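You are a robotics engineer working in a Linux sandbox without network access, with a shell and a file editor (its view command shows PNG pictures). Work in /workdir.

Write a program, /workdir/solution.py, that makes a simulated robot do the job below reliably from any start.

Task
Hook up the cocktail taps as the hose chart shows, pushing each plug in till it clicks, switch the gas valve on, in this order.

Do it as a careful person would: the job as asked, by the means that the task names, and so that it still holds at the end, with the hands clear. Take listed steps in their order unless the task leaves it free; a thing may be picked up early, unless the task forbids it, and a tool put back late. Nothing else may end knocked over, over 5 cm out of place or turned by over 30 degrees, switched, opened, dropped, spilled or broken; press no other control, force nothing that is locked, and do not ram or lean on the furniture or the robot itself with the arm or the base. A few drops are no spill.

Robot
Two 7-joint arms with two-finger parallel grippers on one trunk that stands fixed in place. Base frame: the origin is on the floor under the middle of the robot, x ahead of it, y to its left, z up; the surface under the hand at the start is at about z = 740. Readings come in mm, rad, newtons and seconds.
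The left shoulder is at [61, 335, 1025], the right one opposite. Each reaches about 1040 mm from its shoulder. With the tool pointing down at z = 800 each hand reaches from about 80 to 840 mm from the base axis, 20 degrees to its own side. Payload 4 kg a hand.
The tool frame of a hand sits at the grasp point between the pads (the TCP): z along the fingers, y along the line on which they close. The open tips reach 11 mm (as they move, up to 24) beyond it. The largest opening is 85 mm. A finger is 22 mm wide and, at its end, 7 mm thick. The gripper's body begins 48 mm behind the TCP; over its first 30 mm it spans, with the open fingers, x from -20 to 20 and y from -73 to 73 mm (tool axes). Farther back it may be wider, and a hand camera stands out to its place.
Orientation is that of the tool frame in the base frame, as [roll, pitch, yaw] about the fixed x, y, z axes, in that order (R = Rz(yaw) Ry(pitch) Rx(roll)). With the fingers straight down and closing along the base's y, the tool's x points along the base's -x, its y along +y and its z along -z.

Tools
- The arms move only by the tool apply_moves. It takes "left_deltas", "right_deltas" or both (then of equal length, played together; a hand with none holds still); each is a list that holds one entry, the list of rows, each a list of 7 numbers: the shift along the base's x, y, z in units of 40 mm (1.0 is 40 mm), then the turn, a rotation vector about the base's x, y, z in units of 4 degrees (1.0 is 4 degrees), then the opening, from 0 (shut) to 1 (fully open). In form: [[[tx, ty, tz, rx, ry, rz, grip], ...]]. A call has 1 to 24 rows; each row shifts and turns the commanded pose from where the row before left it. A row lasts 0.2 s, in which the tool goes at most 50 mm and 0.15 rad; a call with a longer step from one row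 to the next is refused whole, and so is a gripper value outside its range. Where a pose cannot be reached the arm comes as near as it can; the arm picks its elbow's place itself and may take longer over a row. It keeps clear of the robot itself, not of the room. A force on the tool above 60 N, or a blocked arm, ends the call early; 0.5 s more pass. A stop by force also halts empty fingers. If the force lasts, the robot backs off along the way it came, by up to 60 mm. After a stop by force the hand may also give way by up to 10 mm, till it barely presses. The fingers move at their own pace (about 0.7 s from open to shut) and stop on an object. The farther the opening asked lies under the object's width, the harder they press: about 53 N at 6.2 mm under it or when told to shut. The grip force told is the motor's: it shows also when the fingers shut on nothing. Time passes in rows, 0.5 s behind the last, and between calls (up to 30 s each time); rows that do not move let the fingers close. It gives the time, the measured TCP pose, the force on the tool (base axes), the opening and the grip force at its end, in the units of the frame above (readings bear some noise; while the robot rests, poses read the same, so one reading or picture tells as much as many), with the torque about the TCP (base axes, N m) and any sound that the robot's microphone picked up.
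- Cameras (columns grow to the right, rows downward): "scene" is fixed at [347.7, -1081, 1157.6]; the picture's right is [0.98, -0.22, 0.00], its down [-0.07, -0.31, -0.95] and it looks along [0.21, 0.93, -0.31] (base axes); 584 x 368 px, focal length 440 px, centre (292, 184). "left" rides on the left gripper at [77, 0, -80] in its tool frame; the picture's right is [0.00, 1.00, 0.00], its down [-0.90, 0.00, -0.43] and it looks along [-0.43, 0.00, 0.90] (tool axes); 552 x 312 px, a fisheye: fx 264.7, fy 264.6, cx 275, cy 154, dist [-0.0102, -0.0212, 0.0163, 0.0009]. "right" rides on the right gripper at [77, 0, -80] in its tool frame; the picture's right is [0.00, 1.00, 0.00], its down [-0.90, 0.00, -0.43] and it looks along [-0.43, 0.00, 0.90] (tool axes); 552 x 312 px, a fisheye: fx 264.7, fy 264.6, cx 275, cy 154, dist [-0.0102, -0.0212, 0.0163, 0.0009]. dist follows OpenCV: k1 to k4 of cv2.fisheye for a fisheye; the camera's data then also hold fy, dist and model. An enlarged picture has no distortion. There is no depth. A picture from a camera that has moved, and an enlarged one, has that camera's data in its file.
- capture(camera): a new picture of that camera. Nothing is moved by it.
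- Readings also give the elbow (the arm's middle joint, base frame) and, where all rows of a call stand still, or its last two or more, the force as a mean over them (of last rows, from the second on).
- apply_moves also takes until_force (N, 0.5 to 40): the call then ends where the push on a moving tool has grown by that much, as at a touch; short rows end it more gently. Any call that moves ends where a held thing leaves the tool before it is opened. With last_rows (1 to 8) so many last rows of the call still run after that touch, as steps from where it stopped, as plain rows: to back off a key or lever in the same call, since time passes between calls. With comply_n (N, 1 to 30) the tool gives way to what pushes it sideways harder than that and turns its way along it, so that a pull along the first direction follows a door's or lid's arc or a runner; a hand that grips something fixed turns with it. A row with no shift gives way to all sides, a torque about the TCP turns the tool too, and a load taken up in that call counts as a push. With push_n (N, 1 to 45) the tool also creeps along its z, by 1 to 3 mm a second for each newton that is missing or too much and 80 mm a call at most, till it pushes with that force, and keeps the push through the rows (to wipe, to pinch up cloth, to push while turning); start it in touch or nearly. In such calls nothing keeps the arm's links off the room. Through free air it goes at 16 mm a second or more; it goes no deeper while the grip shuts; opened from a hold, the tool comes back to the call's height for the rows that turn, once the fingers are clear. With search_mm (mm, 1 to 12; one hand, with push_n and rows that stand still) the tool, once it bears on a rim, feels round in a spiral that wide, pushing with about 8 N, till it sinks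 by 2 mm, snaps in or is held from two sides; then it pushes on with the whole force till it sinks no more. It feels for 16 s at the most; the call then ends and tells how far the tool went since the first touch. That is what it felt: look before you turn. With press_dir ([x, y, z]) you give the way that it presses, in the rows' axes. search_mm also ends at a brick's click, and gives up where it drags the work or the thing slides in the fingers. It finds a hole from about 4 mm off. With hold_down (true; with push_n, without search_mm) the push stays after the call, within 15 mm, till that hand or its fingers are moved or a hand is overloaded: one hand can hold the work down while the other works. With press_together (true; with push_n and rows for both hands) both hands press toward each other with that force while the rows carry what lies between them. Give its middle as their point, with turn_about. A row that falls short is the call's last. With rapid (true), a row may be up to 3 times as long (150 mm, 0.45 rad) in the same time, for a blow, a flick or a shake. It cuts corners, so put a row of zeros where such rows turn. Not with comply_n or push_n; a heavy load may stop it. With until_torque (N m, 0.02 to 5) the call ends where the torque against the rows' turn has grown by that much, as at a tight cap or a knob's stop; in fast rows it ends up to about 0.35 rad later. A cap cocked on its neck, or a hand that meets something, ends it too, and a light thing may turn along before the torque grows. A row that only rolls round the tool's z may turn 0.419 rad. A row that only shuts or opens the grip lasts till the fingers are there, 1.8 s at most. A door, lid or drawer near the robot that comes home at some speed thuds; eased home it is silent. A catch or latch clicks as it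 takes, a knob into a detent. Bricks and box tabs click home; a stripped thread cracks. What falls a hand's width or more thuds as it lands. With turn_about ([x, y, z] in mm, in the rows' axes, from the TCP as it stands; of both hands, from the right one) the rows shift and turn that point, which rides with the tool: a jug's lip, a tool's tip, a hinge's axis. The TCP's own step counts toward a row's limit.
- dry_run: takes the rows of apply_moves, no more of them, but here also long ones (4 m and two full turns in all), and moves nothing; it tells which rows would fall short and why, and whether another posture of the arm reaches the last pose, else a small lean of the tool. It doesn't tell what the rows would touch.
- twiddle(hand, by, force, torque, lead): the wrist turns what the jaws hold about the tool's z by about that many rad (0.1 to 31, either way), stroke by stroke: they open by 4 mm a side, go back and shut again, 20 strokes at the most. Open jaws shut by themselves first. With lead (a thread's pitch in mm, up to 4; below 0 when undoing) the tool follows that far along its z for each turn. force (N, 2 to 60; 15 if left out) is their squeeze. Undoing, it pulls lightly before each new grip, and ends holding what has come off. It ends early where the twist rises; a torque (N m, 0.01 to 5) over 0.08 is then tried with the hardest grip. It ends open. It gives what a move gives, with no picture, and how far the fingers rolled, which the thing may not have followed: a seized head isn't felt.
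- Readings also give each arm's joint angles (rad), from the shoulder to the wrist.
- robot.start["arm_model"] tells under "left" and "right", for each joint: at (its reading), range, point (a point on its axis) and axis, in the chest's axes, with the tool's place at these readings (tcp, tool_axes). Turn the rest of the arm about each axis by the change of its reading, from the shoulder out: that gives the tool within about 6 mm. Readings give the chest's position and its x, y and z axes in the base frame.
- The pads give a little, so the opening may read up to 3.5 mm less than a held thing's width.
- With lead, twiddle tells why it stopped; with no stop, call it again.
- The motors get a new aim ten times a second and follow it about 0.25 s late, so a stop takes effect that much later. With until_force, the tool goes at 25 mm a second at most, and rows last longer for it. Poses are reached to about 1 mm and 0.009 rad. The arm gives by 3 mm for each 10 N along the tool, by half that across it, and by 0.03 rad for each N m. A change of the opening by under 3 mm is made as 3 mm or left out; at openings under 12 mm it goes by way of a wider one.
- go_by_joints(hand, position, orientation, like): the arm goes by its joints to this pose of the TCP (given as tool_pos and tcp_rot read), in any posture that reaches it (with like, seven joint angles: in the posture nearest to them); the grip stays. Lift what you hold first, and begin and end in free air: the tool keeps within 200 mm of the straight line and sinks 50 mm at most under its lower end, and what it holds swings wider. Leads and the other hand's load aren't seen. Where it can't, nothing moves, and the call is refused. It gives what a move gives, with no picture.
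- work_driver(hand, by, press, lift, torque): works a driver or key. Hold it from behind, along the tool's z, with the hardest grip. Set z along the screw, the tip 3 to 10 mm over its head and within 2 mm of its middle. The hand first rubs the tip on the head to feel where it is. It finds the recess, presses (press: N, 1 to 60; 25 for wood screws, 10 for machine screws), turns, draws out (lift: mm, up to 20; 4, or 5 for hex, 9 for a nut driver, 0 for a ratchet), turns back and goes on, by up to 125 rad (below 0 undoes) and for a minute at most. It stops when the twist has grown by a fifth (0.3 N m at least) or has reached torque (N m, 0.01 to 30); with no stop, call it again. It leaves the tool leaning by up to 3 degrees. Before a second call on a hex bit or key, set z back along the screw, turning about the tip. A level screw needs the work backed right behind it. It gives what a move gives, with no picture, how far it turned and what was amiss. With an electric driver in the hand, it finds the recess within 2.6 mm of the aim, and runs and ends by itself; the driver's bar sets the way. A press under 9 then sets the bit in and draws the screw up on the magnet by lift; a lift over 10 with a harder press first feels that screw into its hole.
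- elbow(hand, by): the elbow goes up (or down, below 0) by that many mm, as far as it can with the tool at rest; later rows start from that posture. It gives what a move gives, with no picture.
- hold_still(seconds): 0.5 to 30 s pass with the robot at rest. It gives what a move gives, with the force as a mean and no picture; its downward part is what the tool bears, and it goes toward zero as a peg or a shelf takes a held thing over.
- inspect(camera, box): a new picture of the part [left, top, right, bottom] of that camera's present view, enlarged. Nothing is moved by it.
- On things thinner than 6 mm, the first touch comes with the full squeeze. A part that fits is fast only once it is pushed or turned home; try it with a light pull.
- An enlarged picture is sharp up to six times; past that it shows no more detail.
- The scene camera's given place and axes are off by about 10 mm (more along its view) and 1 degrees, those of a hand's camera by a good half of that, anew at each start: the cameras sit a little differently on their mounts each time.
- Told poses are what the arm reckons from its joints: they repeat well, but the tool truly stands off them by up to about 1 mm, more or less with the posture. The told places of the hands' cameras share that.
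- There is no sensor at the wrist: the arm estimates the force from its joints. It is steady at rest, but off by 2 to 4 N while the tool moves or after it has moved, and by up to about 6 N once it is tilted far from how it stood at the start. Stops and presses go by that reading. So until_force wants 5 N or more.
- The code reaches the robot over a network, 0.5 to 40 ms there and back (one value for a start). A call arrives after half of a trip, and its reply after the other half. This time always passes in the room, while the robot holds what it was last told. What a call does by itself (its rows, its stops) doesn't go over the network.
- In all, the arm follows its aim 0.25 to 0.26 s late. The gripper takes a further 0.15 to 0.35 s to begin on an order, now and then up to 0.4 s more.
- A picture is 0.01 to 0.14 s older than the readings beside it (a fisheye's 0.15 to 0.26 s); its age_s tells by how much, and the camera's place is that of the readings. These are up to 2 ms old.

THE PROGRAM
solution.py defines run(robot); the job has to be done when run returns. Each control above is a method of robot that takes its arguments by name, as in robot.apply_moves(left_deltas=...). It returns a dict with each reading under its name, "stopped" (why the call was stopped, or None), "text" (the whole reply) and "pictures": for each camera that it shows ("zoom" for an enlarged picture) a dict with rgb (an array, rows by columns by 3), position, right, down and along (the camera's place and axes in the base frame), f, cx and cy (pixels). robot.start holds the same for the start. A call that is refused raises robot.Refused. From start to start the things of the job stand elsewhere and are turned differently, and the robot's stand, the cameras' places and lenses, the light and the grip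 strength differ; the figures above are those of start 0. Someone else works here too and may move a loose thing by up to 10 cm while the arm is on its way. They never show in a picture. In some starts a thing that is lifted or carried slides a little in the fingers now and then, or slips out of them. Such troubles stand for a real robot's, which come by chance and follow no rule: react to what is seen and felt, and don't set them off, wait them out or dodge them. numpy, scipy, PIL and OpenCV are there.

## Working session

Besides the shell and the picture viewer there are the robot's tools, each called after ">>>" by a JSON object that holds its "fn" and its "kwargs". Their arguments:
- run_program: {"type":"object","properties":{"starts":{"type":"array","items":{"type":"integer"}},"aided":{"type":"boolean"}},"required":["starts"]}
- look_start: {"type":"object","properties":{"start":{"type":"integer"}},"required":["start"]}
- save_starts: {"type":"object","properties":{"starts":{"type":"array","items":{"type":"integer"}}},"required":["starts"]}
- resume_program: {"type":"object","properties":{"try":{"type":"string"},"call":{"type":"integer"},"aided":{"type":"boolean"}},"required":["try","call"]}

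Start 0 reads:
time_s: 0.0
left_tool_pos: [449.0, 98.7, 1095.3]
left_tcp_rot: [3.141, 0.0, 3.142]
left_ft_force: [0.0, 0.0, 0.0]
left_torque: [0.0, 0.0, 0.0]
left_finger_gap: 85.2
left_grip_force: 0.0
left_joint angles: [0.257, 0.37, -0.429, 1.279, 0.152, 1.524, 2.475]
left_elbow: [206.0, 298.0, 1418.2]
right_tool_pos: [532.4, -430.6, 1049.7]
right_tcp_rot: [-3.141, 0.0, -3.14]
right_ft_force: [0.0, 0.0, 0.0]
right_torque: [0.0, 0.0, 0.0]
right_finger_gap: 85.2
right_grip_force: 0.1
right_joint angles: [0.443, 0.618, 1.213, 1.333, -0.572, 1.566, -2.44]
right_elbow: [289.2, -232.1, 1364.0]
chest position: [-0.1, 0.1, 1024.5]
chest axes: [[1.0, 0.0004, 0.0], [-0.0004, 1.0, 0.0], [0.0, 0.0, 1.0]]
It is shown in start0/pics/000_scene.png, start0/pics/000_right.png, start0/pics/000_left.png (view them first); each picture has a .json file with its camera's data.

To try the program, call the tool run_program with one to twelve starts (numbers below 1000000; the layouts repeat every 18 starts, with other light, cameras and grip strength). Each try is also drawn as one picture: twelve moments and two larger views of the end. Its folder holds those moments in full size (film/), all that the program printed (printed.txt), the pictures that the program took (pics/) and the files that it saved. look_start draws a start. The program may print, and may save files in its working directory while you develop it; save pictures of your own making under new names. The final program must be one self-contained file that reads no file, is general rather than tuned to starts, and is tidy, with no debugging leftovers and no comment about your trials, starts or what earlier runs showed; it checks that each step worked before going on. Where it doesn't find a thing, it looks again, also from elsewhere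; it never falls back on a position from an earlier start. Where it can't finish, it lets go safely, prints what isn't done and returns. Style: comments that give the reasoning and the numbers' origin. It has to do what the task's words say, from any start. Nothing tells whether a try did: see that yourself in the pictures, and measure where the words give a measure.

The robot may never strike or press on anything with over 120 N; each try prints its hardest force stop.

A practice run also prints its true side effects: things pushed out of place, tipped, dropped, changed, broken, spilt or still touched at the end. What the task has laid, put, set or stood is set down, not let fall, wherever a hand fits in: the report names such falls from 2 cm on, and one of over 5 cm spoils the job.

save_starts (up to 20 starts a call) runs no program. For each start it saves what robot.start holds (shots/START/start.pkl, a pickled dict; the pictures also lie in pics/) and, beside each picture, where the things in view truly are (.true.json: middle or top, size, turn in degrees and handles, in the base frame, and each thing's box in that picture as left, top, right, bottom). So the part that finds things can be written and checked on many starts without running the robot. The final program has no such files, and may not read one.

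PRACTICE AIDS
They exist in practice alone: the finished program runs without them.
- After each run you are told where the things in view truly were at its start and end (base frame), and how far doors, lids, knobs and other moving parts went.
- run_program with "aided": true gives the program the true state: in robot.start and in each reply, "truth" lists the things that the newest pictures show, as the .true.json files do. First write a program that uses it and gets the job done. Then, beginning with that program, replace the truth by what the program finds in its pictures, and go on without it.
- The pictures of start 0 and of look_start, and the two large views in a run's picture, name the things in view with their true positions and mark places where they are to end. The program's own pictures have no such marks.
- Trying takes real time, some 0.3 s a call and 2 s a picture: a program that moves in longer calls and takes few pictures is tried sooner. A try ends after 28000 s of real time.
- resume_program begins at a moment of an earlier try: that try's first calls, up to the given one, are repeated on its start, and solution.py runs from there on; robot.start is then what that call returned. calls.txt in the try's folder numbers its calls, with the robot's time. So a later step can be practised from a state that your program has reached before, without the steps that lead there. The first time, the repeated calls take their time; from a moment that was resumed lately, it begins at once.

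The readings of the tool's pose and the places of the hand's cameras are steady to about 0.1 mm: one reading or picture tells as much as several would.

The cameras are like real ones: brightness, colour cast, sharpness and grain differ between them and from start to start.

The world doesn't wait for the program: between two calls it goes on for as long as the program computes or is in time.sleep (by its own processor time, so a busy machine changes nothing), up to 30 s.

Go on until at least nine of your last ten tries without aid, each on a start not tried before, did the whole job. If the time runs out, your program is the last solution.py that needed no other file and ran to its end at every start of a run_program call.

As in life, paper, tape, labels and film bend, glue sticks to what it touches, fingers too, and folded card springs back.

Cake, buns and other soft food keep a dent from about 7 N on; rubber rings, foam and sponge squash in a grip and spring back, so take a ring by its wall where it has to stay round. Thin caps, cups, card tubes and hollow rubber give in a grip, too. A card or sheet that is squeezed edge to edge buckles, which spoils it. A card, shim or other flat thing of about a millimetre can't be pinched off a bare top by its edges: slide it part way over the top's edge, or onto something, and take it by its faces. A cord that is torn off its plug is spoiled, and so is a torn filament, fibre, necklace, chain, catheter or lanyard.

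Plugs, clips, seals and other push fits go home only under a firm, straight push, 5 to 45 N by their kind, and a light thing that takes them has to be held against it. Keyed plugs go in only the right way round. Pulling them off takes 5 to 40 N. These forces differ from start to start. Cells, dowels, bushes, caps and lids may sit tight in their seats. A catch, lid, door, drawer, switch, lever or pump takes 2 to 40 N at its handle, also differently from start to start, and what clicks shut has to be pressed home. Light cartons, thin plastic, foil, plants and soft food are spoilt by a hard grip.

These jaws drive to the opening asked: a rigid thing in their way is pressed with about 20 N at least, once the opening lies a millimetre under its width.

```bash
cd /workdir; ls -laR . | head -50; cat start0/pics/*.json; nproc; free -g; python3 -c "import cv2, scipy, numpy; print(cv2.__version__, scipy.__version__, numpy.__version__)"
```

```text
.:
total 16
drwxr-xr-x  4 agent agent 4096 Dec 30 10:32 .
drwxr-xr-x 22 root  root  4096 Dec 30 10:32 ..
drwxr-xr-x  2 agent agent 4096 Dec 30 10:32 pics
drwxr-xr-x  3 agent agent 4096 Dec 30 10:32 start0

./pics:
total 8
drwxr-xr-x 2 agent agent 4096 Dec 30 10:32 .
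drwxr-xr-x 4 agent agent 4096 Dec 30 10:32 ..

./start0:
total 12
drwxr-xr-x 3 agent agent 4096 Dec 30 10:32 .
drwxr-xr-x 4 agent agent 4096 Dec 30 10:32 ..
drwxr-xr-x 2 agent agent 4096 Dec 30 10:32 pics

./start0/pics:
total 864
drwxr-xr-x 2 agent agent   4096 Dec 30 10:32 .
drwxr-xr-x 3 agent agent   4096 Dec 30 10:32 ..
-rw-r--r-- 1 agent agent    269 Jan  1  1970 000_left.json
-rw-r--r-- 1 agent agent 273606 Jan  1  1970 000_left.png
-rw-r--r-- 1 agent agent    271 Jan  1  1970 000_right.json
-rw-r--r-- 1 agent agent 244865 Jan  1  1970 000_right.png
-rw-r--r-- 1 agent agent    198 Jan  1  1970 000_scene.json
-rw-r--r-- 1 agent agent 340662 Jan  1  1970 000_scene.png
{"position": [372.3, 96.9, 1174.5], "right": [-0.0012, 1.0, 0.0005], "down": [0.9031, 0.0009, 0.4294], "along": [0.4294, 0.0009, -0.9031], "f": 264.7, "cx": 275.0, "cy": 154.0, "fy": 264.6, "dist": [-0.0102, -0.0212, 0.0163, 0.0009], "model": "fisheye", "age_s": 0.197}{"position": [455.7, -432.1, 1128.4], "right": [-0.0018, 1.0, 0.0005], "down": [0.9033, 0.0015, 0.4292], "along": [0.4292, 0.0012, -0.9033], "f": 264.7, "cx": 275.0, "cy": 154.0, "fy": 264.6, "dist": [-0.0102, -0.0212, 0.0163, 0.0009], "model": "fisheye", "age_s": 0.239}{"position": [347.7, -1081.0, 1157.6], "right": [0.9751, -0.2219, 0.0], "down": [-0.0698, -0.3065, -0.9493], "along": [0.2106, 0.9256, -0.3144], "f": 439.8, "cx": 292.0, "cy": 184.0, "age_s": 0.041}2
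               total        used        free      shared  buff/cache   available
Mem:               3           0           3           0           0           3
Swap:              0           0           0
4.12.0 1.16.1 2.3.5
```

View /workdir/start0/pics/000_scene.png

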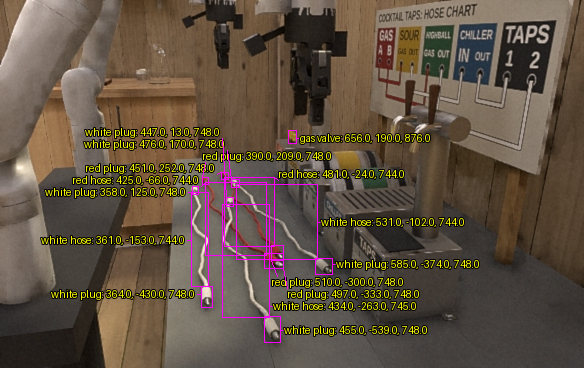

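View /workdir/start0/pics/000_right.png

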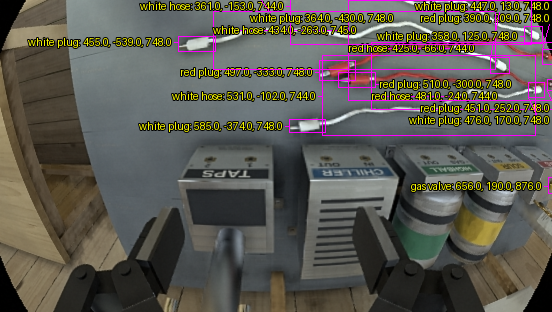

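View /workdir/start0/pics/000_left.png

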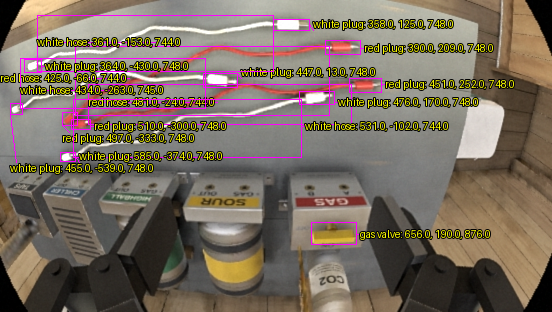

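>>> {"fn": "save_starts", "kwargs": {"starts": [0,1,2,3,4,5,6,7,8,9,10,11,12,13,14,15,16,17]}}

```text
shots/0: start.pkl, pics/000_scene.true.json, pics/000_right.true.json, pics/000_left.true.json
shots/1: start.pkl, pics/000_scene.true.json, pics/000_right.true.json, pics/000_left.true.json
shots/2: start.pkl, pics/000_scene.true.json, pics/000_right.true.json, pics/000_left.true.json
shots/3: start.pkl, pics/000_scene.true.json, pics/000_right.true.json, pics/000_left.true.json
shots/4: start.pkl, pics/000_scene.true.json, pics/000_right.true.json, pics/000_left.true.json
shots/5: start.pkl, pics/000_scene.true.json, pics/000_right.true.json, pics/000_left.true.json
shots/6: start.pkl, pics/000_scene.true.json, pics/000_right.true.json, pics/000_left.true.json
shots/7: start.pkl, pics/000_scene.true.json, pics/000_right.true.json, pics/000_left.true.json
shots/8: start.pkl, pics/000_scene.true.json, pics/000_right.true.json, pics/000_left.true.json
shots/9: start.pkl, pics/000_scene.true.json, pics/000_right.true.json, pics/000_left.true.json
shots/10: start.pkl, pics/000_scene.true.json, pics/000_right.true.json, pics/000_left.true.json
shots/11: start.pkl, pics/000_scene.true.json, pics/000_right.true.json, pics/000_left.true.json
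shots/12: start.pkl, pics/000_scene.true.json, pics/000_right.true.json, pics/000_left.true.json
shots/13: start.pkl, pics/000_scene.true.json, pics/000_right.true.json, pics/000_left.true.json
shots/14: start.pkl, pics/000_scene.true.json, pics/000_right.true.json, pics/000_left.true.json
shots/15: start.pkl, pics/000_scene.true.json, pics/000_right.true.json, pics/000_left.true.json
shots/16: start.pkl, pics/000_scene.true.json, pics/000_right.true.json, pics/000_left.true.json
shots/17: start.pkl, pics/000_scene.true.json, pics/000_right.true.json, pics/000_left.true.json
```

```bash
cd /workdir; ls shots/0 shots/0/pics; cat shots/0/pics/000_scene.true.json; echo; cat shots/0/pics/000_left.true.json; python3 -c "
import pickle
s=pickle.load(open('shots/0/start.pkl','rb'))
for k,v in s.items():
    if k!='pictures': print(k,':',v)
for k,v in s['pictures'].items(): print(k,{a:b for a,b in v.items() if a!='rgb'})
"
```

```text
shots/0:
pics
start.pkl

shots/0/pics:
000_left.json
000_left.png
000_left.true.json
000_right.json
000_right.png
000_right.true.json
000_scene.json
000_scene.png
000_scene.true.json
{"time_s": 0.0, "things": [{"name": "red hose", "centre": [481.0, -24.0, 744.0], "corners": [[454.0, 227.0, 748.0], [507.0, -275.0, 748.0], [507.0, -275.0, 748.0], [454.0, 227.0, 748.0]], "top_z": 749.0, "box": [224, 177, 274, 246]}, {"name": "red plug", "centre": [451.0, 252.0, 748.0], "size": [16.0, 16.0, 55.0], "yaw": 5.0, "tilt": 90, "foot_top_z": [740.0, 756.0], "box": [221, 172, 228, 179]}, {"name": "red plug", "centre": [510.0, -300.0, 748.0], "size": [16.0, 16.0, 55.0], "yaw": 6.0, "tilt": 90, "foot_top_z": [740.0, 756.0], "box": [271, 245, 283, 260]}, {"name": "red hose", "centre": [425.0, -66.0, 744.0], "corners": [[393.0, 184.0, 748.0], [487.0, -309.0, 748.0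], [487.0, -309.0, 748.0], [393.0, 184.0, 748.0]], "top_z": 749.0, "box": [205, 182, 266, 255]}, {"name": "red plug", "centre": [390.0, 209.0, 748.0], "size": [16.0, 16.0, 55.0], "yaw": 5.0, "tilt": 90, "foot_top_z": [740.0, 756.0], "box": [202, 177, 208, 184]}, {"name": "red plug", "centre": [497.0, -333.0, 748.0], "size": [16.0, 16.0, 55.0], "yaw": -159.0, "tilt": 90, "foot_top_z": [740.0, 756.0], "box": [264, 253, 283, 268]}, {"name": "white hose", "centre": [531.0, -102.0, 744.0], "corners": [[481.0, 145.0, 748.0], [580.0, -349.0, 748.0], [580.0, -349.0, 748.0], [481.0, 145.0, 748.0]], "top_z": 749.0, "box": [236, 184, 317, 259]}, {"name": "white plug", "centre": [476.0, 170.0, 748.0], "size": [16.0, 16.0, 55.0], "yaw": 11.0, "tilt": 90, "foot_top_z": [740.0, 756.0], "box": [231, 179, 239, 187]}, {"name": "white plug", "centre": [585.0, -374.0, 748.0], "size": [16.0, 16.0, 55.0], "yaw": 3.0, "tilt": 90, "foot_top_z": [740.0, 756.0], "box": [315, 258, 332, 274]}, {"name": "white hose", "centre": [434.0, -263.0, 745.0], "corners": [[442.0, -13.0, 748.0], [452.0, -514.0, 748.0], [452.0, -514.0, 748.0], [442.0, -13.0, 748.0]], "top_z": 749.0, "box": [222, 204, 269, 317]}, {"name": "white plug", "centre": [447.0, 13.0, 748.0], "size": [16.0, 16.0, 55.0], "yaw": -11.0, "tilt": 90, "foot_top_z": [738.0, 758.0], "box": [226, 197, 233, 206]}, {"name": "white plug", "centre": [455.0, -539.0, 748.0], "size": [16.0, 16.0, 55.0], "yaw": -171.0, "tilt": 90, "foot_top_z": [739.0, 757.0], "box": [264, 316, 280, 342]}, {"name": "white hose", "centre": [361.0, -153.0, 744.0], "corners": [[358.0, 99.0, 748.0], [364.0, -405.0, 748.0], [364.0, -405.0, 748.0], [358.0, 99.0, 748.0]], "top_z": 749.0, "box": [191, 192, 208, 286]}, {"name": "white plug", "centre": [358.0, 125.0, 748.0], "size":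 [16.0, 16.0, 55.0], "yaw": 0.0, "tilt": 90, "foot_top_z": [740.0, 756.0], "box": [192, 186, 198, 194]}, {"name": "white plug", "centre": [364.0, -430.0, 748.0], "size": [16.0, 16.0, 55.0], "yaw": -16.0, "tilt": 90, "foot_top_z": [740.0, 756.0], "box": [201, 286, 212, 307]}, {"name": "gas valve", "centre": [656.0, 190.0, 876.0], "moves": "turns", "axis": [0.0, 0.0, 1.0], "pivot": [656.0, 190.0, 857.0], "now": 0.0, "shut_open": [0.0, 90.0], "box": [288, 130, 296, 143]}]}
{"time_s": 0.0, "things": [{"name": "red hose", "centre": [481.0, -24.0, 744.0], "corners": [[454.0, 227.0, 748.0], [507.0, -275.0, 748.0], [507.0, -275.0, 748.0], [454.0, 227.0, 748.0]], "top_z": 749.0, "box": [88, 84, 351, 124]}, {"name": "red plug", "centre": [451.0, 252.0, 748.0], "size": [16.0, 16.0, 55.0], "yaw": 5.0, "tilt": 90, "foot_top_z": [740.0, 756.0], "box": [349, 78, 381, 92]}, {"name": "red plug", "centre": [510.0, -300.0, 748.0], "size": [16.0, 16.0, 55.0], "yaw": 6.0, "tilt": 90, "foot_top_z": [740.0, 756.0], "box": [71, 119, 90, 129]}, {"name": "red hose", "centre": [425.0, -66.0, 744.0], "corners": [[393.0, 184.0, 748.0], [487.0, -309.0, 748.0], [487.0, -309.0, 748.0], [393.0, 184.0, 748.0]], "top_z": 749.0, "box": [75, 46, 329, 115]}, {"name": "red plug", "centre": [390.0, 209.0, 748.0], "size": [16.0, 16.0, 55.0], "yaw": 5.0, "tilt": 90, "foot_top_z": [740.0, 756.0], "box": [325, 40, 360, 54]}, {"name": "red plug", "centre": [497.0, -333.0, 748.0], "size": [16.0, 16.0, 55.0], "yaw": -159.0, "tilt": 90, "foot_top_z": [740.0, 756.0], "box": [62, 112, 77, 125]}, {"name": "white hose", "centre": [531.0, -102.0, 744.0], "corners": [[481.0, 145.0, 748.0], [580.0, -349.0, 748.0], [580.0, -349.0, 748.0], [481.0, 145.0, 748.0]], "top_z": 749.0, "box": [73, 99, 301, 157]}, {"name": "white plug",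 "centre": [476.0, 170.0, 748.0], "size": [16.0, 16.0, 55.0], "yaw": 11.0, "tilt": 90, "foot_top_z": [740.0, 756.0], "box": [299, 91, 334, 104]}, {"name": "white plug", "centre": [585.0, -374.0, 748.0], "size": [16.0, 16.0, 55.0], "yaw": 3.0, "tilt": 90, "foot_top_z": [740.0, 756.0], "box": [60, 152, 75, 161]}, {"name": "white hose", "centre": [434.0, -263.0, 745.0], "corners": [[442.0, -13.0, 748.0], [452.0, -514.0, 748.0], [452.0, -514.0, 748.0], [442.0, -13.0, 748.0]], "top_z": 749.0, "box": [20, 58, 205, 108]}, {"name": "white plug", "centre": [447.0, 13.0, 748.0], "size": [16.0, 16.0, 55.0], "yaw": -11.0, "tilt": 90, "foot_top_z": [738.0, 758.0], "box": [203, 73, 237, 87]}, {"name": "white plug", "centre": [455.0, -539.0, 748.0], "size": [16.0, 16.0, 55.0], "yaw": -171.0, "tilt": 90, "foot_top_z": [739.0, 757.0], "box": [10, 103, 22, 114]}, {"name": "white hose", "centre": [361.0, -153.0, 744.0], "corners": [[358.0, 99.0, 748.0], [364.0, -405.0, 748.0], [364.0, -405.0, 748.0], [358.0, 99.0, 748.0]], "top_z": 749.0, "box": [37, 15, 273, 71]}, {"name": "white plug", "centre": [358.0, 125.0, 748.0], "size": [16.0, 16.0, 55.0], "yaw": 0.0, "tilt": 90, "foot_top_z": [740.0, 756.0], "box": [273, 19, 309, 30]}, {"name": "white plug", "centre": [364.0, -430.0, 748.0], "size": [16.0, 16.0, 55.0], "yaw": -16.0, "tilt": 90, "foot_top_z": [740.0, 756.0], "box": [24, 59, 41, 72]}, {"name": "gas valve", "centre": [656.0, 190.0, 876.0], "moves": "turns", "axis": [0.0, 0.0, 1.0], "pivot": [656.0, 190.0, 857.0], "now": 0.0, "shut_open": [0.0, 90.0], "box": [311, 222, 356, 244]}]}stopped : None
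text : time_s: 0.0
left_tool_pos: [449.0, 98.7, 1095.3]
left_tcp_rot: [3.141, 0.0, 3.142]
left_ft_force: [0.0, 0.0, 0.0]
left_torque: [0.0, 0.0, 0.0]
left_finger_gap: 85.2
left_grip_force: 0.0
left_joint angles: [0.257, 0.37, -0.429, 1.279, 0.152, 1.524, 2.475]
left_elbow: [206.0, 298.0, 1418.2]
right_tool_pos: [532.4, -430.6, 1049.7]
right_tcp_rot: [-3.141, 0.0, -3.14]
right_ft_force: [0.0, 0.0, 0.0]
right_torque: [0.0, 0.0, 0.0]
right_finger_gap: 85.2
right_grip_force: 0.1
right_joint angles: [0.443, 0.618, 1.213, 1.333, -0.572, 1.566, -2.44]
right_elbow: [289.2, -232.1, 1364.0]
chest position: [-0.1, 0.1, 1024.5]
chest axes: [[1.0, 0.0004, 0.0], [-0.0004, 1.0, 0.0], [0.0, 0.0, 1.0]]
time_s : 0.0
left_tool_pos : [449.0, 98.7, 1095.3]
left_tcp_rot : [3.141, 0.0, 3.142]
left_ft_force : [0.0, 0.0, 0.0]
left_torque : [0.0, 0.0, 0.0]
left_finger_gap : 85.2
left_grip_force : 0.0
left_joint angles : [0.257, 0.37, -0.429, 1.279, 0.152, 1.524, 2.475]
left_elbow : [206.0, 298.0, 1418.2]
right_tool_pos : [532.4, -430.6, 1049.7]
right_tcp_rot : [-3.141, 0.0, -3.14]
right_ft_force : [0.0, 0.0, 0.0]
right_torque : [0.0, 0.0, 0.0]
right_finger_gap : 85.2
right_grip_force : 0.1
right_joint angles : [0.443, 0.618, 1.213, 1.333, -0.572, 1.566, -2.44]
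right_elbow : [289.2, -232.1, 1364.0]
chest position : [-0.1, 0.1, 1024.5]
chest axes : [[1.0, 0.0004, 0.0], [-0.0004, 1.0, 0.0], [0.0, 0.0, 1.0]]
arm_model : {'left': {'at': [0.25587, 0.36949, -0.42953, 1.27845, 0.15115, 1.52437, 2.4747], 'range': [[-3.05433, 3.05433], [-2.19911, 2.19911], [-3.05433, 3.05433], [0.03491, 2.53073], [-3.05433, 3.05433], [-2.04204, 2.04204], [-3.05433, 3.05433]], 'point': [[60.0, 330.0, -128.4], [61.4, 335.2, 0.0], [136.5, 322.1, 196.2], [206.1, 297.9, 393.3], [365.9, 164.2, 384.8], [449.0, 98.7, 379.9], [449.0, 98.4, 212.5]], 'axis': [[0.0, 0.0, -1.0], [0.2531, 0.9674, 0.0], [0.3494, -0.0914, 0.9325], [0.6058, 0.7813, -0.1504], [0.7852, -0.6176, -0.0457], [0.6182, 0.786, 0.0], [0.0006, -0.0005, -1.0]], 'slides': [False, False, False, False, False, False, False], 'tcp': [449.1, 98.4, 70.4], 'tool_axes': [[-1.0, -0.0003, -0.0006], [-0.0003, 1.0, -0.0005], [0.0006, -0.0005, -1.0]]}, 'right': {'at': [0.44296, 0.61715, 1.213, 1.33378, -0.57282, 1.56486, -2.43927], 'range': [[-3.05433, 3.05433], [-2.19911, 2.19911], [-3.05433, 3.05433], [0.03491, 2.53073], [-3.05433, 3.05433], [-2.04204, 2.04204], [-3.05433, 3.05433]], 'point': [[60.0, -330.0, -128.4], [62.3, -334.9, 0.0], [175.0, -288.4, 171.6], [288.5, -232.2, 339.7], [451.1, -362.6, 335.1], [532.1, -430.8, 334.5], [532.3, -430.7, 167.0]], 'axis': [[0.0, 0.0, 1.0], [-0.4286, 0.9035, 0.0], [-0.5229, -0.248, -0.8155], [0.5401, 0.6438, -0.542], [-0.7638, 0.6454, 0.0055], [0.6454, 0.7638, -0.0001], [-0.0003, 0.0004, 1.0]], 'slides': [False, False, False, False, False, False, False], 'tcp': [532.4, -430.8, 25.0], 'tool_axes': [[-1.0, -0.0008, -0.0003], [-0.0008, 1.0, -0.0004], [0.0003, -0.0004, -1.0]]}}
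scene {'position': array([  347.7, -1081. ,  1157.6]), 'right': array([ 0.9751, -0.2219,  0.    ]), 'down': array([-0.0698, -0.3065, -0.9493]), 'along': array([ 0.2106,  0.9256, -0.3144]), 'f': 439.8, 'cx': 292.0, 'cy': 184.0, 'age_s': 0.041}
right {'position': array([ 455.7, -432.1, 1128.4]), 'right': array([-1.8e-03,  1.0e+00,  5.0e-04]), 'down': array([0.9033, 0.0015, 0.4292]), 'along': array([ 0.4292,  0.0012, -0.9033]), 'f': 264.7, 'cx': 275.0, 'cy': 154.0, 'fy': 264.6, 'dist': array([-0.0102, -0.0212,  0.0163,  0.0009]), 'model': 'fisheye', 'age_s': 0.239}
left {'position': array([ 372.3,   96.9, 1174.5]), 'right': array([-1.2e-03,  1.0e+00,  5.0e-04]), 'down': array([9.031e-01, 9.000e-04, 4.294e-01]), 'along': array([ 4.294e-01,  9.000e-04, -9.031e-01]), 'f': 264.7, 'cx': 275.0, 'cy': 154.0, 'fy': 264.6, 'dist': array([-0.0102, -0.0212,  0.0163,  0.0009]), 'model': 'fisheye', 'age_s': 0.197}
```

```bash
cd /workdir; mkdir -p v; python3 -c "
import cv2,numpy as np
for g in range(3):
    ims=[cv2.imread(f'shots/{i}/pics/000_scene.png') for i in range(6*g,6*g+6)]
    cv2.imwrite(f'v/scene{g}.png',np.vstack([np.hstack(ims[0:3]),np.hstack(ims[3:6])]))
"
```

```text
(no output)
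```

View /workdir/v/scene0.png

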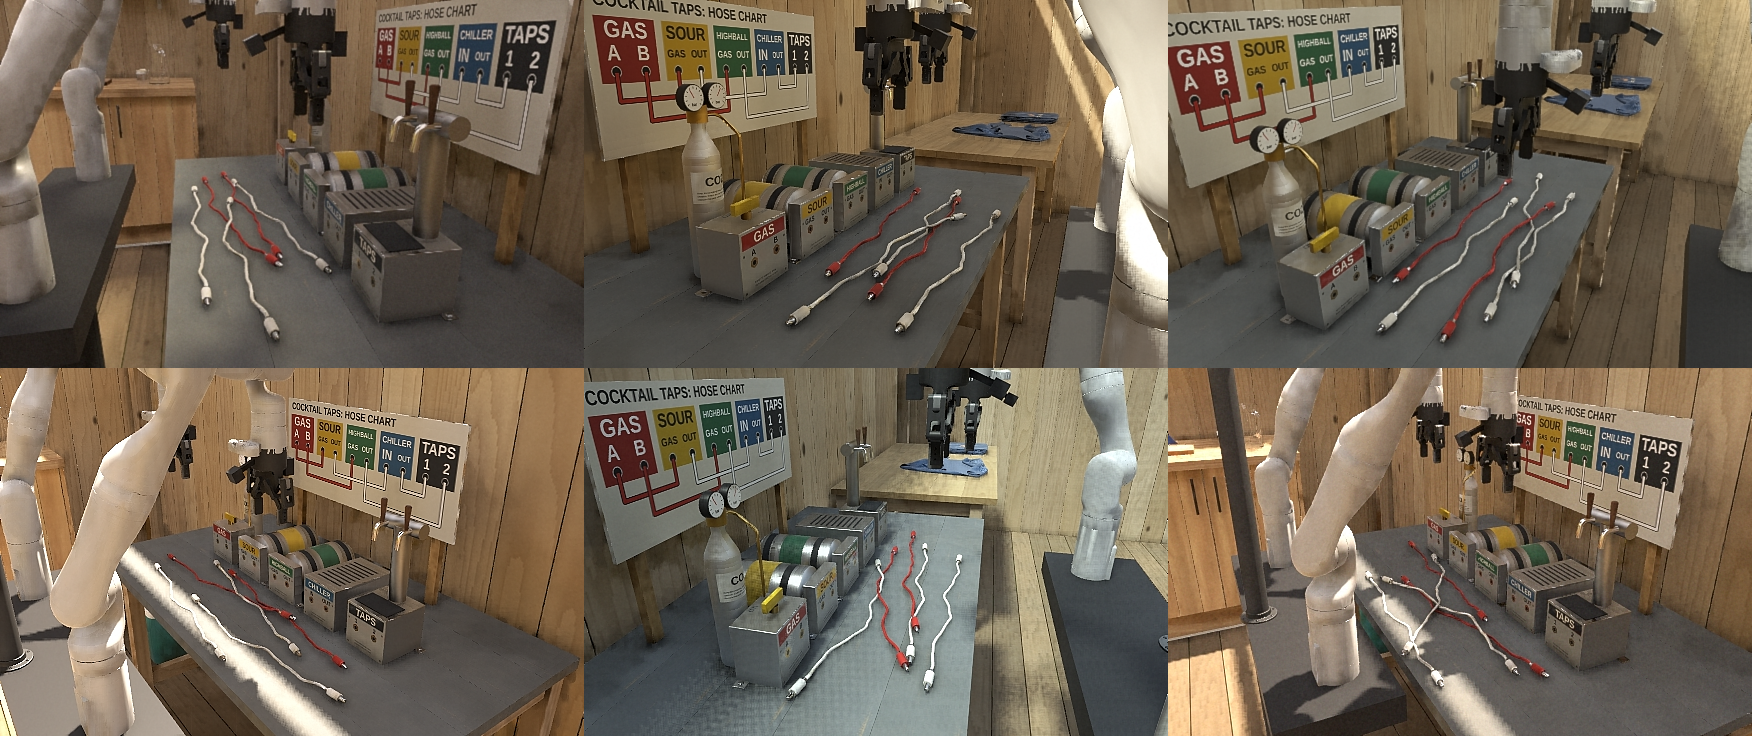

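View /workdir/v/scene1.png

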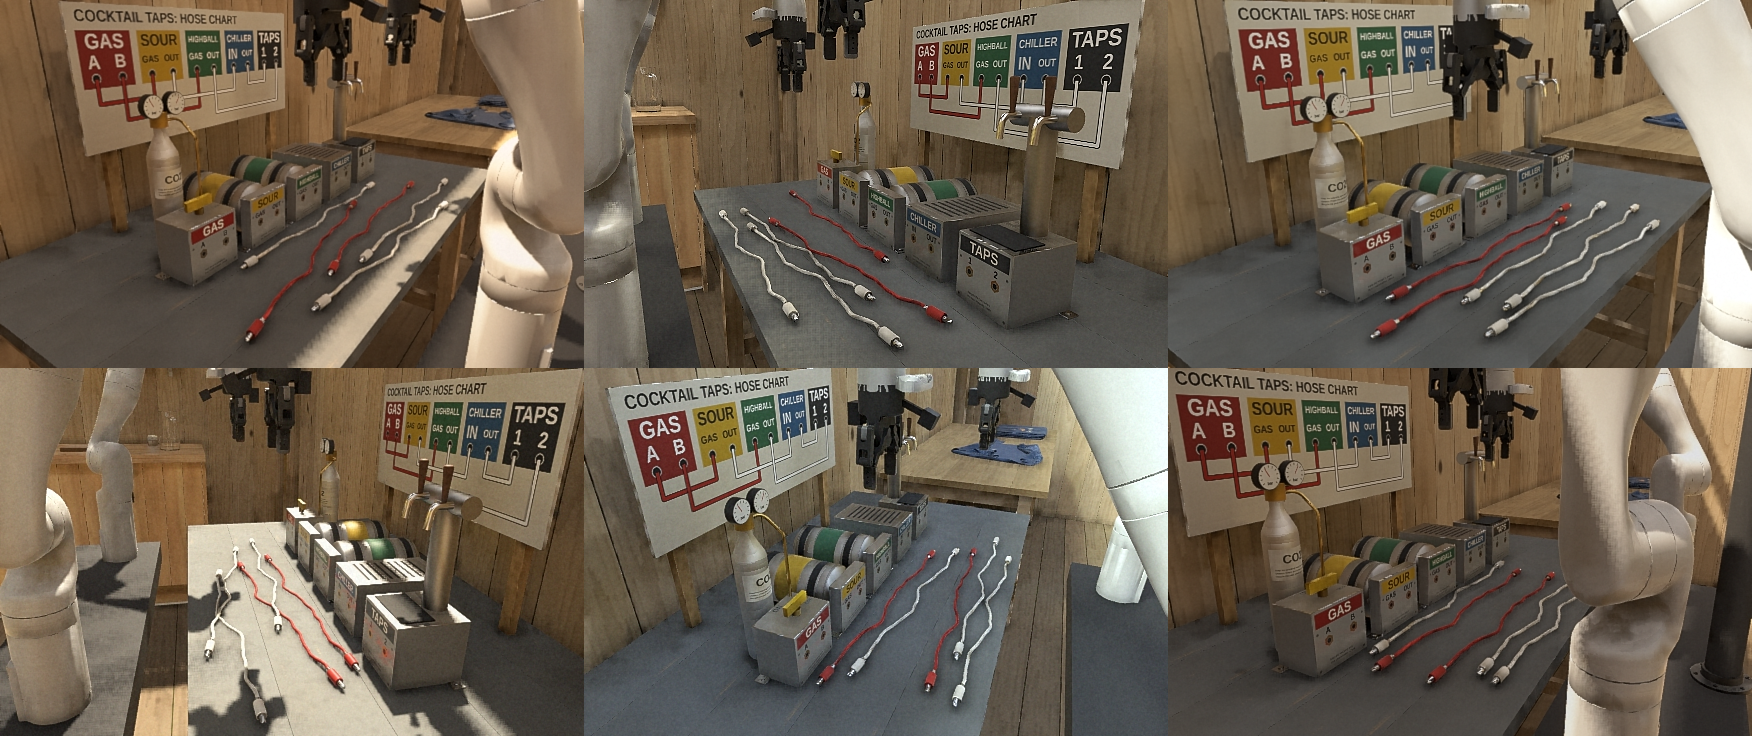

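View /workdir/v/scene2.png

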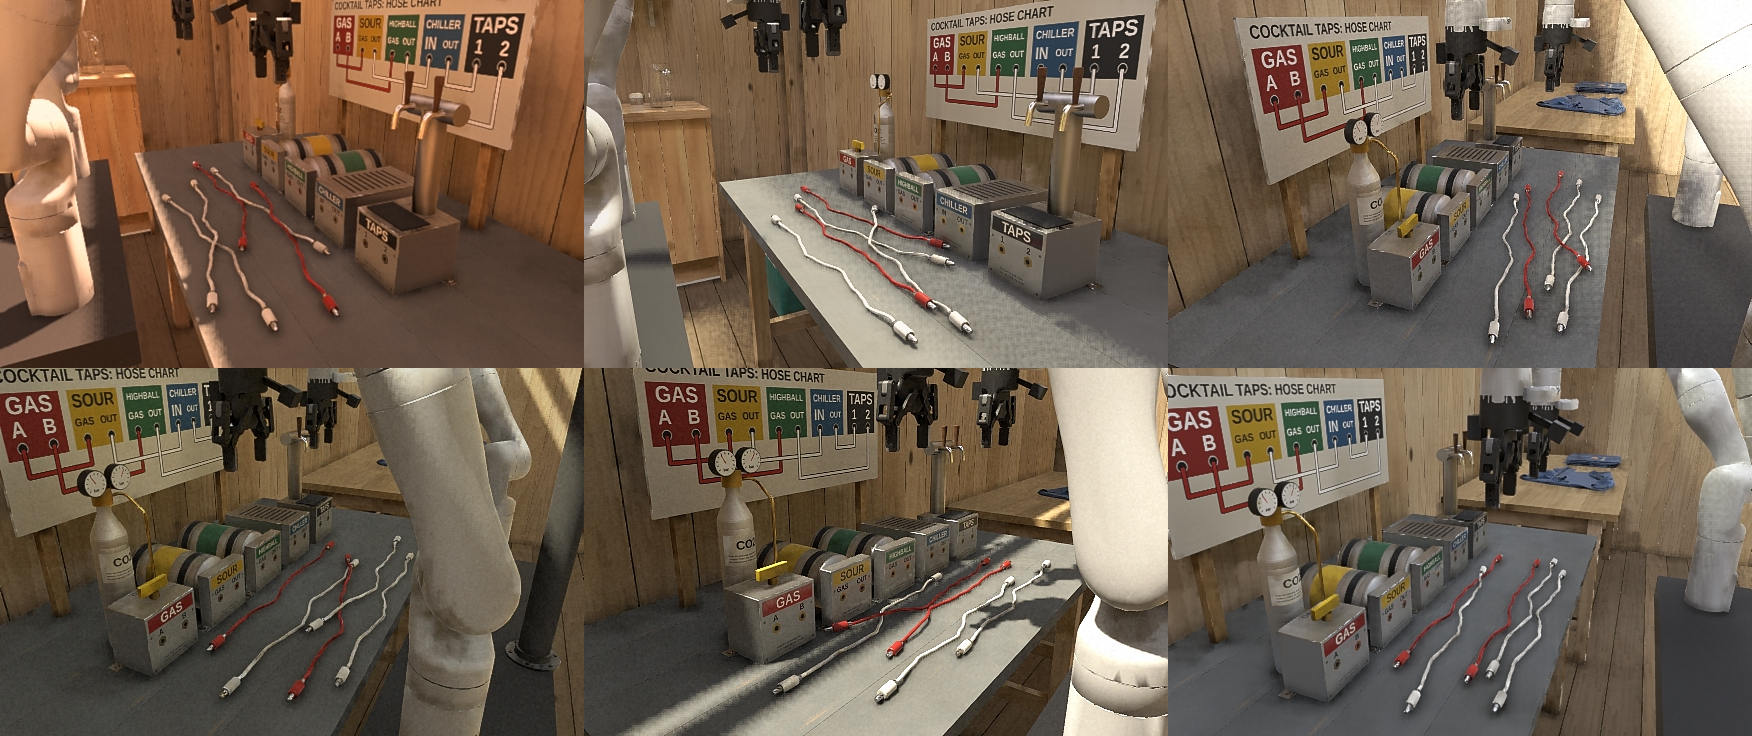

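```bash
cd /workdir; python3 -c "
import cv2,numpy as np
for g in range(3):
    ims=[np.hstack([cv2.imread(f'shots/{i}/pics/000_right.png'),cv2.imread(f'shots/{i}/pics/000_left.png')]) for i in range(6*g,6*g+6)]
    cv2.imwrite(f'v/hand{g}.png',np.vstack(ims[:3]))
    cv2.imwrite(f'v/handb{g}.png',np.vstack(ims[3:]))
import json,pickle
for i in range(18):
    s=pickle.load(open(f'shots/{i}/start.pkl','rb'))
    th={}
    for c in ['scene','left','right']:
        for t in json.load(open(f'shots/{i}/pics/000_{c}.true.json'))['things']:
            th[(t['name'],tuple(t['centre']))]=t
    print(i,s['left_tool_pos'],s['right_tool_pos'],s['chest position'],[t['pivot'] for t in th.values() if t['name']=='gas valve'])
    print('   ',[(t['name'][0],[int(x) for x in t['centre']],int(t['yaw'])) for t in th.values() if 'plug' in t['name']])
"
```

```text
0 [449.0, 98.7, 1095.3] [532.4, -430.6, 1049.7] [-0.1, 0.1, 1024.5] [[656.0, 190.0, 857.0]]
    [('r', [451, 252, 748], 5), ('r', [510, -300, 748], 6), ('r', [390, 209, 748], 5), ('r', [497, -333, 748], -159), ('w', [476, 170, 748], 11), ('w', [585, -374, 748], 3), ('w', [447, 13, 748], -11), ('w', [455, -539, 748], -171), ('w', [358, 125, 748], 0), ('w', [364, -430, 748], -16)]
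1 [439.9, 133.5, 1047.3] [487.9, -240.8, 1075.7] [-0.2, 0.1, 1024.9] [[656.0, 240.0, 857.0]]
    [('r', [540, 155, 748], 3), ('r', [575, -398, 748], 3), ('r', [435, 198, 748], 4), ('r', [444, -357, 748], 4), ('w', [508, 313, 748], 175), ('w', [407, -227, 748], -43), ('w', [459, 123, 748], 0), ('w', [464, -430, 748], -5), ('w', [357, 265, 748], -3), ('w', [327, -290, 748], -24)]
2 [452.2, 82.8, 1043.5] [392.9, -239.6, 1104.8] [-0.0, 0.0, 1024.6] [[756.0, 190.0, 857.0]]
    [('r', [687, 67, 748], -3), ('r', [667, -488, 748], -3), ('r', [527, 163, 748], -171), ('r', [507, -385, 748], -22), ('w', [631, 193, 748], -3), ('w', [603, -361, 748], -25), ('w', [475, -27, 748], -91), ('w', [594, -568, 748], 8), ('w', [482, 87, 748], 6), ('w', [469, -467, 748], 177)]
3 [440.9, 131.4, 1086.1] [461.7, -287.0, 1072.3] [-0.1, 0.1, 1024.9] [[656.0, 240.0, 857.0]]
    [('r', [479, 337, 748], 2), ('r', [564, -211, 753], 173), ('r', [582, 111, 748], -5), ('r', [543, -443, 748], -5), ('w', [577, 203, 748], 170), ('w', [490, -346, 748], -10), ('w', [414, 25, 748], -7), ('w', [460, -526, 748], -170), ('w', [411, 289, 748], -8), ('w', [338, -261, 748], -9)]
4 [432.8, 152.4, 1129.8] [402.5, -223.6, 1095.9] [-0.1, -0.2, 1024.8] [[706.0, 240.0, 857.0]]
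    [('r', [479, 183, 748], 29), ('r', [609, -346, 748], -178), ('r', [477, 52, 748], 139), ('r', [578, -493, 749], -133), ('w', [642, 304, 748], -10), ('w', [635, -238, 749], -9), ('w', [469, 158, 748], 7), ('w', [523, -394, 748], -171), ('w', [424, 225, 748], -1), ('w', [412, -330, 748], -22)]
5 [454.3, 68.9, 1094.5] [439.8, -319.9, 1106.9] [-0.0, 0.1, 1024.8] [[556.0, 190.0, 857.0]]
    [('r', [477, 292, 748], -5), ('r', [449, -262, 748], -6), ('r', [352, 28, 748], 5), ('r', [440, -519, 748], 6), ('w', [501, 152, 747], -13), ('w', [222, -318, 748], 142), ('w', [304, 53, 747], 22), ('w', [396, -484, 748], 176), ('w', [264, 103, 748], -3), ('w', [237, -451, 748], -180)]
6 [402.8, 221.6, 1111.9] [425.5, -175.9, 1118.2] [-0.2, 0.0, 1024.7] [[606.0, 340.0, 857.0]]
    [('r', [394, 441, 748], 11), ('r', [497, -105, 748], 10), ('r', [382, 213, 748], -163), ('r', [424, -339, 748], 1), ('w', [532, 287, 748], -1), ('w', [521, -268, 748], -15), ('w', [350, 134, 748], -1), ('w', [346, -421, 748], -21), ('w', [344, 322, 748], -5), ('w', [294, -230, 748], -26)]
7 [437.4, 142.5, 1070.2] [430.7, -161.1, 1133.9] [0.1, -0.0, 1025.0] [[606.0, 290.0, 857.0]]
    [('r', [512, 408, 748], 1), ('r', [524, -147, 748], 0), ('r', [389, 161, 748], 11), ('r', [496, -383, 748], 10), ('w', [343, 276, 748], 9), ('w', [427, -272, 748], -11), ('w', [333, 145, 748], 7), ('w', [402, -406, 748], -13), ('w', [289, 275, 748], 1), ('w', [300, -280, 748], -19)]
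8 [501.9, 208.6, 1055.5] [432.0, -157.1, 1091.7] [0.0, -0.0, 1024.8] [[656.0, 340.0, 857.0]]
    [('r', [517, 431, 748], -1), ('r', [512, -124, 748], -1), ('r', [578, 341, 748], -4), ('r', [545, -213, 748], -4), ('w', [469, 276, 748], 1), ('w', [479, -279, 748], -18), ('w', [403, 251, 748], 0), ('w', [404, -304, 748], -20), ('w', [381, 327, 748], -5), ('w', [330, -226, 748], -26)]
9 [399.4, 227.8, 1094.9] [426.6, -171.7, 1110.9] [0.1, 0.1, 1024.8] [[606.0, 340.0, 857.0]]
    [('r', [479, 231, 748], 5), ('r', [534, -322, 748], 5), ('r', [394, 184, 748], 7), ('r', [491, -361, 748], 8), ('w', [455, 393, 748], 179), ('w', [432, -160, 748], -24), ('w', [332, 137, 748], -9), ('w', [355, -415, 748], 0), ('w', [394, 316, 748], 171), ('w', [289, -229, 748], -26)]
10 [539.5, 62.8, 1097.7] [422.9, -341.5, 1086.5] [-0.0, 0.0, 1024.7] [[656.0, 190.0, 857.0]]
    [('r', [590, 211, 748], -5), ('r', [545, -342, 748], -5), ('r', [404, 150, 748], 2), ('r', [433, -404, 748], 2), ('w', [545, 169, 748], -7), ('w', [483, -382, 748], -27), ('w', [376, 46, 748], 0), ('w', [382, -509, 748], -19), ('w', [350, 163, 748], -2), ('w', [331, -392, 748], -22)]
11 [361.9, 102.8, 1140.3] [465.9, -280.7, 1058.8] [0.1, 0.0, 1024.7] [[556.0, 240.0, 857.0]]
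    [('r', [448, 225, 748], -3), ('r', [426, -329, 748], -3), ('r', [349, 213, 748], -2), ('r', [336, -342, 748], -2), ('w', [488, 182, 748], 1), ('w', [495, -373, 748], -20), ('w', [290, 153, 748], 0), ('w', [289, -402, 748], -21), ('w', [256, 167, 748], -2), ('w', [234, -388, 748], -23)]
12 [372.0, 54.6, 1145.0] [447.2, -309.5, 1087.9] [0.0, -0.0, 1024.9] [[606.0, 190.0, 857.0]]
    [('r', [415, 255, 748], 5), ('r', [388, -289, 748], -23), ('r', [520, 12, 748], -179), ('r', [456, -539, 747], -6), ('w', [451, 178, 748], -177), ('w', [528, -371, 748], 10), ('w', [285, 18, 748], 14), ('w', [353, -531, 748], -1), ('w', [373, 95, 748], -2), ('w', [282, -452, 748], 167)]
13 [424.5, 176.4, 1101.6] [416.2, -195.0, 1130.7] [0.1, -0.0, 1024.8] [[706.0, 290.0, 857.0]]
    [('r', [556, 349, 748], 4), ('r', [657, -193, 748], -156), ('r', [483, 181, 748], 2), ('r', [503, -374, 748], -178), ('w', [510, 275, 748], -2), ('w', [613, -264, 748], -156), ('w', [649, 77, 748], -56), ('w', [513, -450, 748], 175), ('w', [404, 121, 748], 3), ('w', [430, -434, 748], -18)]
14 [541.7, 53.9, 1074.0] [441.4, -317.1, 1070.1] [-0.0, 0.2, 1024.8] [[606.0, 190.0, 857.0]]
    [('r', [374, 175, 748], 13), ('r', [503, -365, 748], 12), ('r', [296, 3, 754], 34), ('r', [428, -522, 748], -178), ('w', [415, 258, 748], 11), ('w', [519, -287, 748], -8), ('w', [353, 90, 748], 1), ('w', [361, -465, 748], -169), ('w', [312, 192, 748], -2), ('w', [296, -363, 748], -19)]
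15 [423.7, 178.1, 1090.0] [478.3, -257.9, 1054.4] [0.1, -0.1, 1024.7] [[556.0, 290.0, 857.0]]
    [('r', [477, 230, 748], -1), ('r', [473, -325, 748], -1), ('r', [284, 281, 748], -180), ('r', [394, -259, 749], -6), ('w', [383, 321, 748], -2), ('w', [366, -234, 748], 1), ('w', [335, 92, 748], -31), ('w', [309, -457, 748], -175), ('w', [230, 215, 748], 1), ('w', [245, -340, 748], -14)]
16 [442.3, 126.9, 1089.0] [421.8, -182.8, 1076.8] [-0.1, 0.0, 1024.8] [[606.0, 290.0, 857.0]]
    [('r', [555, 183, 748], -29), ('r', [499, -360, 748], -174), ('r', [421, 191, 747], 9), ('r', [443, -362, 749], -172), ('w', [488, 377, 748], -1), ('w', [543, -172, 748], 0), ('w', [328, 117, 748], 3), ('w', [361, -437, 748], -10), ('w', [360, 302, 748], 4), ('w', [389, -252, 748], -176)]
17 [447.1, 106.8, 1066.0] [471.3, -270.7, 1037.5] [0.0, 0.1, 1024.8] [[706.0, 240.0, 857.0]]
    [('r', [614, 158, 748], 2), ('r', [599, -398, 748], -2), ('r', [479, 150, 748], 0), ('r', [486, -405, 748], 0), ('w', [540, 254, 748], 8), ('w', [612, -297, 748], -117), ('w', [447, 123, 748], -1), ('w', [441, -432, 748], -20), ('w', [410, 201, 748], -1), ('w', [403, -354, 748], -20)]
```

View /workdir/v/hand0.png

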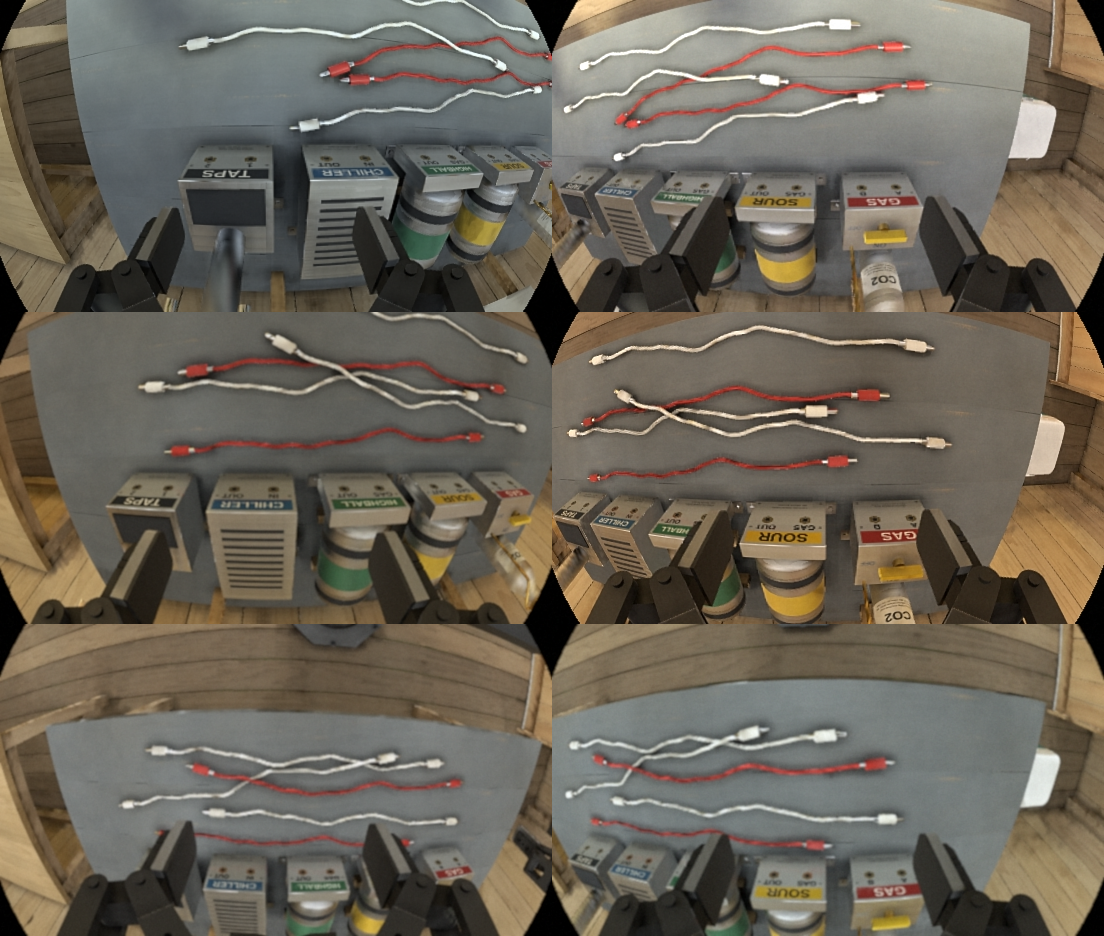

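```bash
cd /workdir; cat > lib0.py <<'EOF'
import numpy as np, cv2, pickle, math
from scipy.spatial.transform import Rotation as Rot

def R_of(rpy): return Rot.from_euler('xyz', rpy).as_matrix()
DOWN = np.diag([-1.0, 1.0, -1.0])
def Rz(d): return Rot.from_euler('z', d, degrees=True).as_matrix()
def Ry(d): return Rot.from_euler('y', d, degrees=True).as_matrix()
def Rx(d): return Rot.from_euler('x', d, degrees=True).as_matrix()

class Bot:
    def __init__(s, robot):
        s.r = robot; s.last = robot.start; s.n = 0
        s.grip = {h: min(1.0, robot.start[h+'_finger_gap']/85) for h in ('left','right')}
    def pos(s,h): return np.array(s.last[h+'_tool_pos'],float)
    def rot(s,h): return R_of(s.last[h+'_tcp_rot'])
    def keep(s, rep):
        if 'left_tool_pos' in rep: s.last = rep
        return rep
    def rows(s,h,p,R=None,step=40,ang=0.12,grip=None,p0=None,R0=None):
        p0 = s.pos(h) if p0 is None else p0
        R0 = s.rot(h) if R0 is None else R0
        d = np.asarray(p,float)-p0
        rv = np.zeros(3) if R is None else Rot.from_matrix(R@R0.T).as_rotvec()
        n = max(1,math.ceil(np.linalg.norm(d)/step),math.ceil(np.linalg.norm(rv)/ang))
        g = s.grip[h] if grip is None else grip
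        return [list(d/n/40)+list(np.degrees(rv)/n/4)+[g] for _ in range(n)]
    def play(s,h,rows,**kw):
        for i in range(0,len(rows),24):
            rep = s.keep(s.r.apply_moves(**{h+'_deltas':[[list(map(float,r)) for r in rows[i:i+24]]]},**kw))
            s.grip[h]=rows[min(i+23,len(rows)-1)][6]
            if rep['stopped']: print('STOP',rep['stopped']); break
        return rep
    def go(s,h,p,R=None,step=40,ang=0.12,grip=None,**kw):
        return s.play(h,s.rows(h,p,R,step,ang,grip),**kw)
    def save(s,name,pic):
        cv2.imwrite(name+'.png',pic['rgb'][:,:,::-1]); pickle.dump(pic,open(name+'.pkl','wb'))
EOF
cat > solution.py <<'EOF'
import sys, os, time
sys.path.insert(0,'/workdir')
from lib0 import *
def run(robot):
    print(os.getcwd())
    b=Bot(robot)
    v=[t for t in robot.start['truth'] if t['name']=='gas valve'] if isinstance(robot.start['truth'],list) else None
    print(type(robot.start['truth']), str(robot.start['truth'])[:300])
    vx,vy,_=v[0]['pivot']
    t=time.time()
    rep=b.go('right',[vx-280,vy-620,1000],DOWN)
    print(rep['text'], list(rep['pictures']), time.time()-t)
    rep=b.go('left',[vx-200,vy-300,1050],Ry(-55)@DOWN)
    print(rep['text'], list(rep['pictures']), time.time()-t)
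    rep=robot.capture(camera='left'); b.save('chart',rep['pictures']['left']); print(rep['text'], time.time()-t)
    rep=robot.inspect(camera='left',box=[130,60,420,224]); print(rep['text'],list(rep['pictures']),{k:v for k,v in rep['pictures']['zoom'].items() if k!='rgb'},rep['pictures']['zoom']['rgb'].shape, time.time()-t); b.save('chartz',rep['pictures']['zoom'])
    for i,dy in enumerate([-300,-150,0]):
        rep=b.go('left',[vx-130,vy+dy,860],Ry(-20)@DOWN)
        rep=robot.capture(camera='left'); b.save(f'u{i}',rep['pictures']['left'])
        rep=robot.inspect(camera='left',box=[180,60,370,200]); b.save(f'uz{i}',rep['pictures']['zoom']); print(rep['pictures']['zoom']['rgb'].shape, time.time()-t)
    for i,dy in enumerate([-620,-460]):
        rep=b.go('right',[vx-130,vy+dy,860],Ry(-20)@DOWN)
        rep=robot.capture(camera='right'); b.save(f'r{i}',rep['pictures']['right'])
        rep=robot.inspect(camera='right',box=[180,60,370,200]); b.save(f'rz{i}',rep['pictures']['zoom'])
EOF
```

```text
(no output)
```

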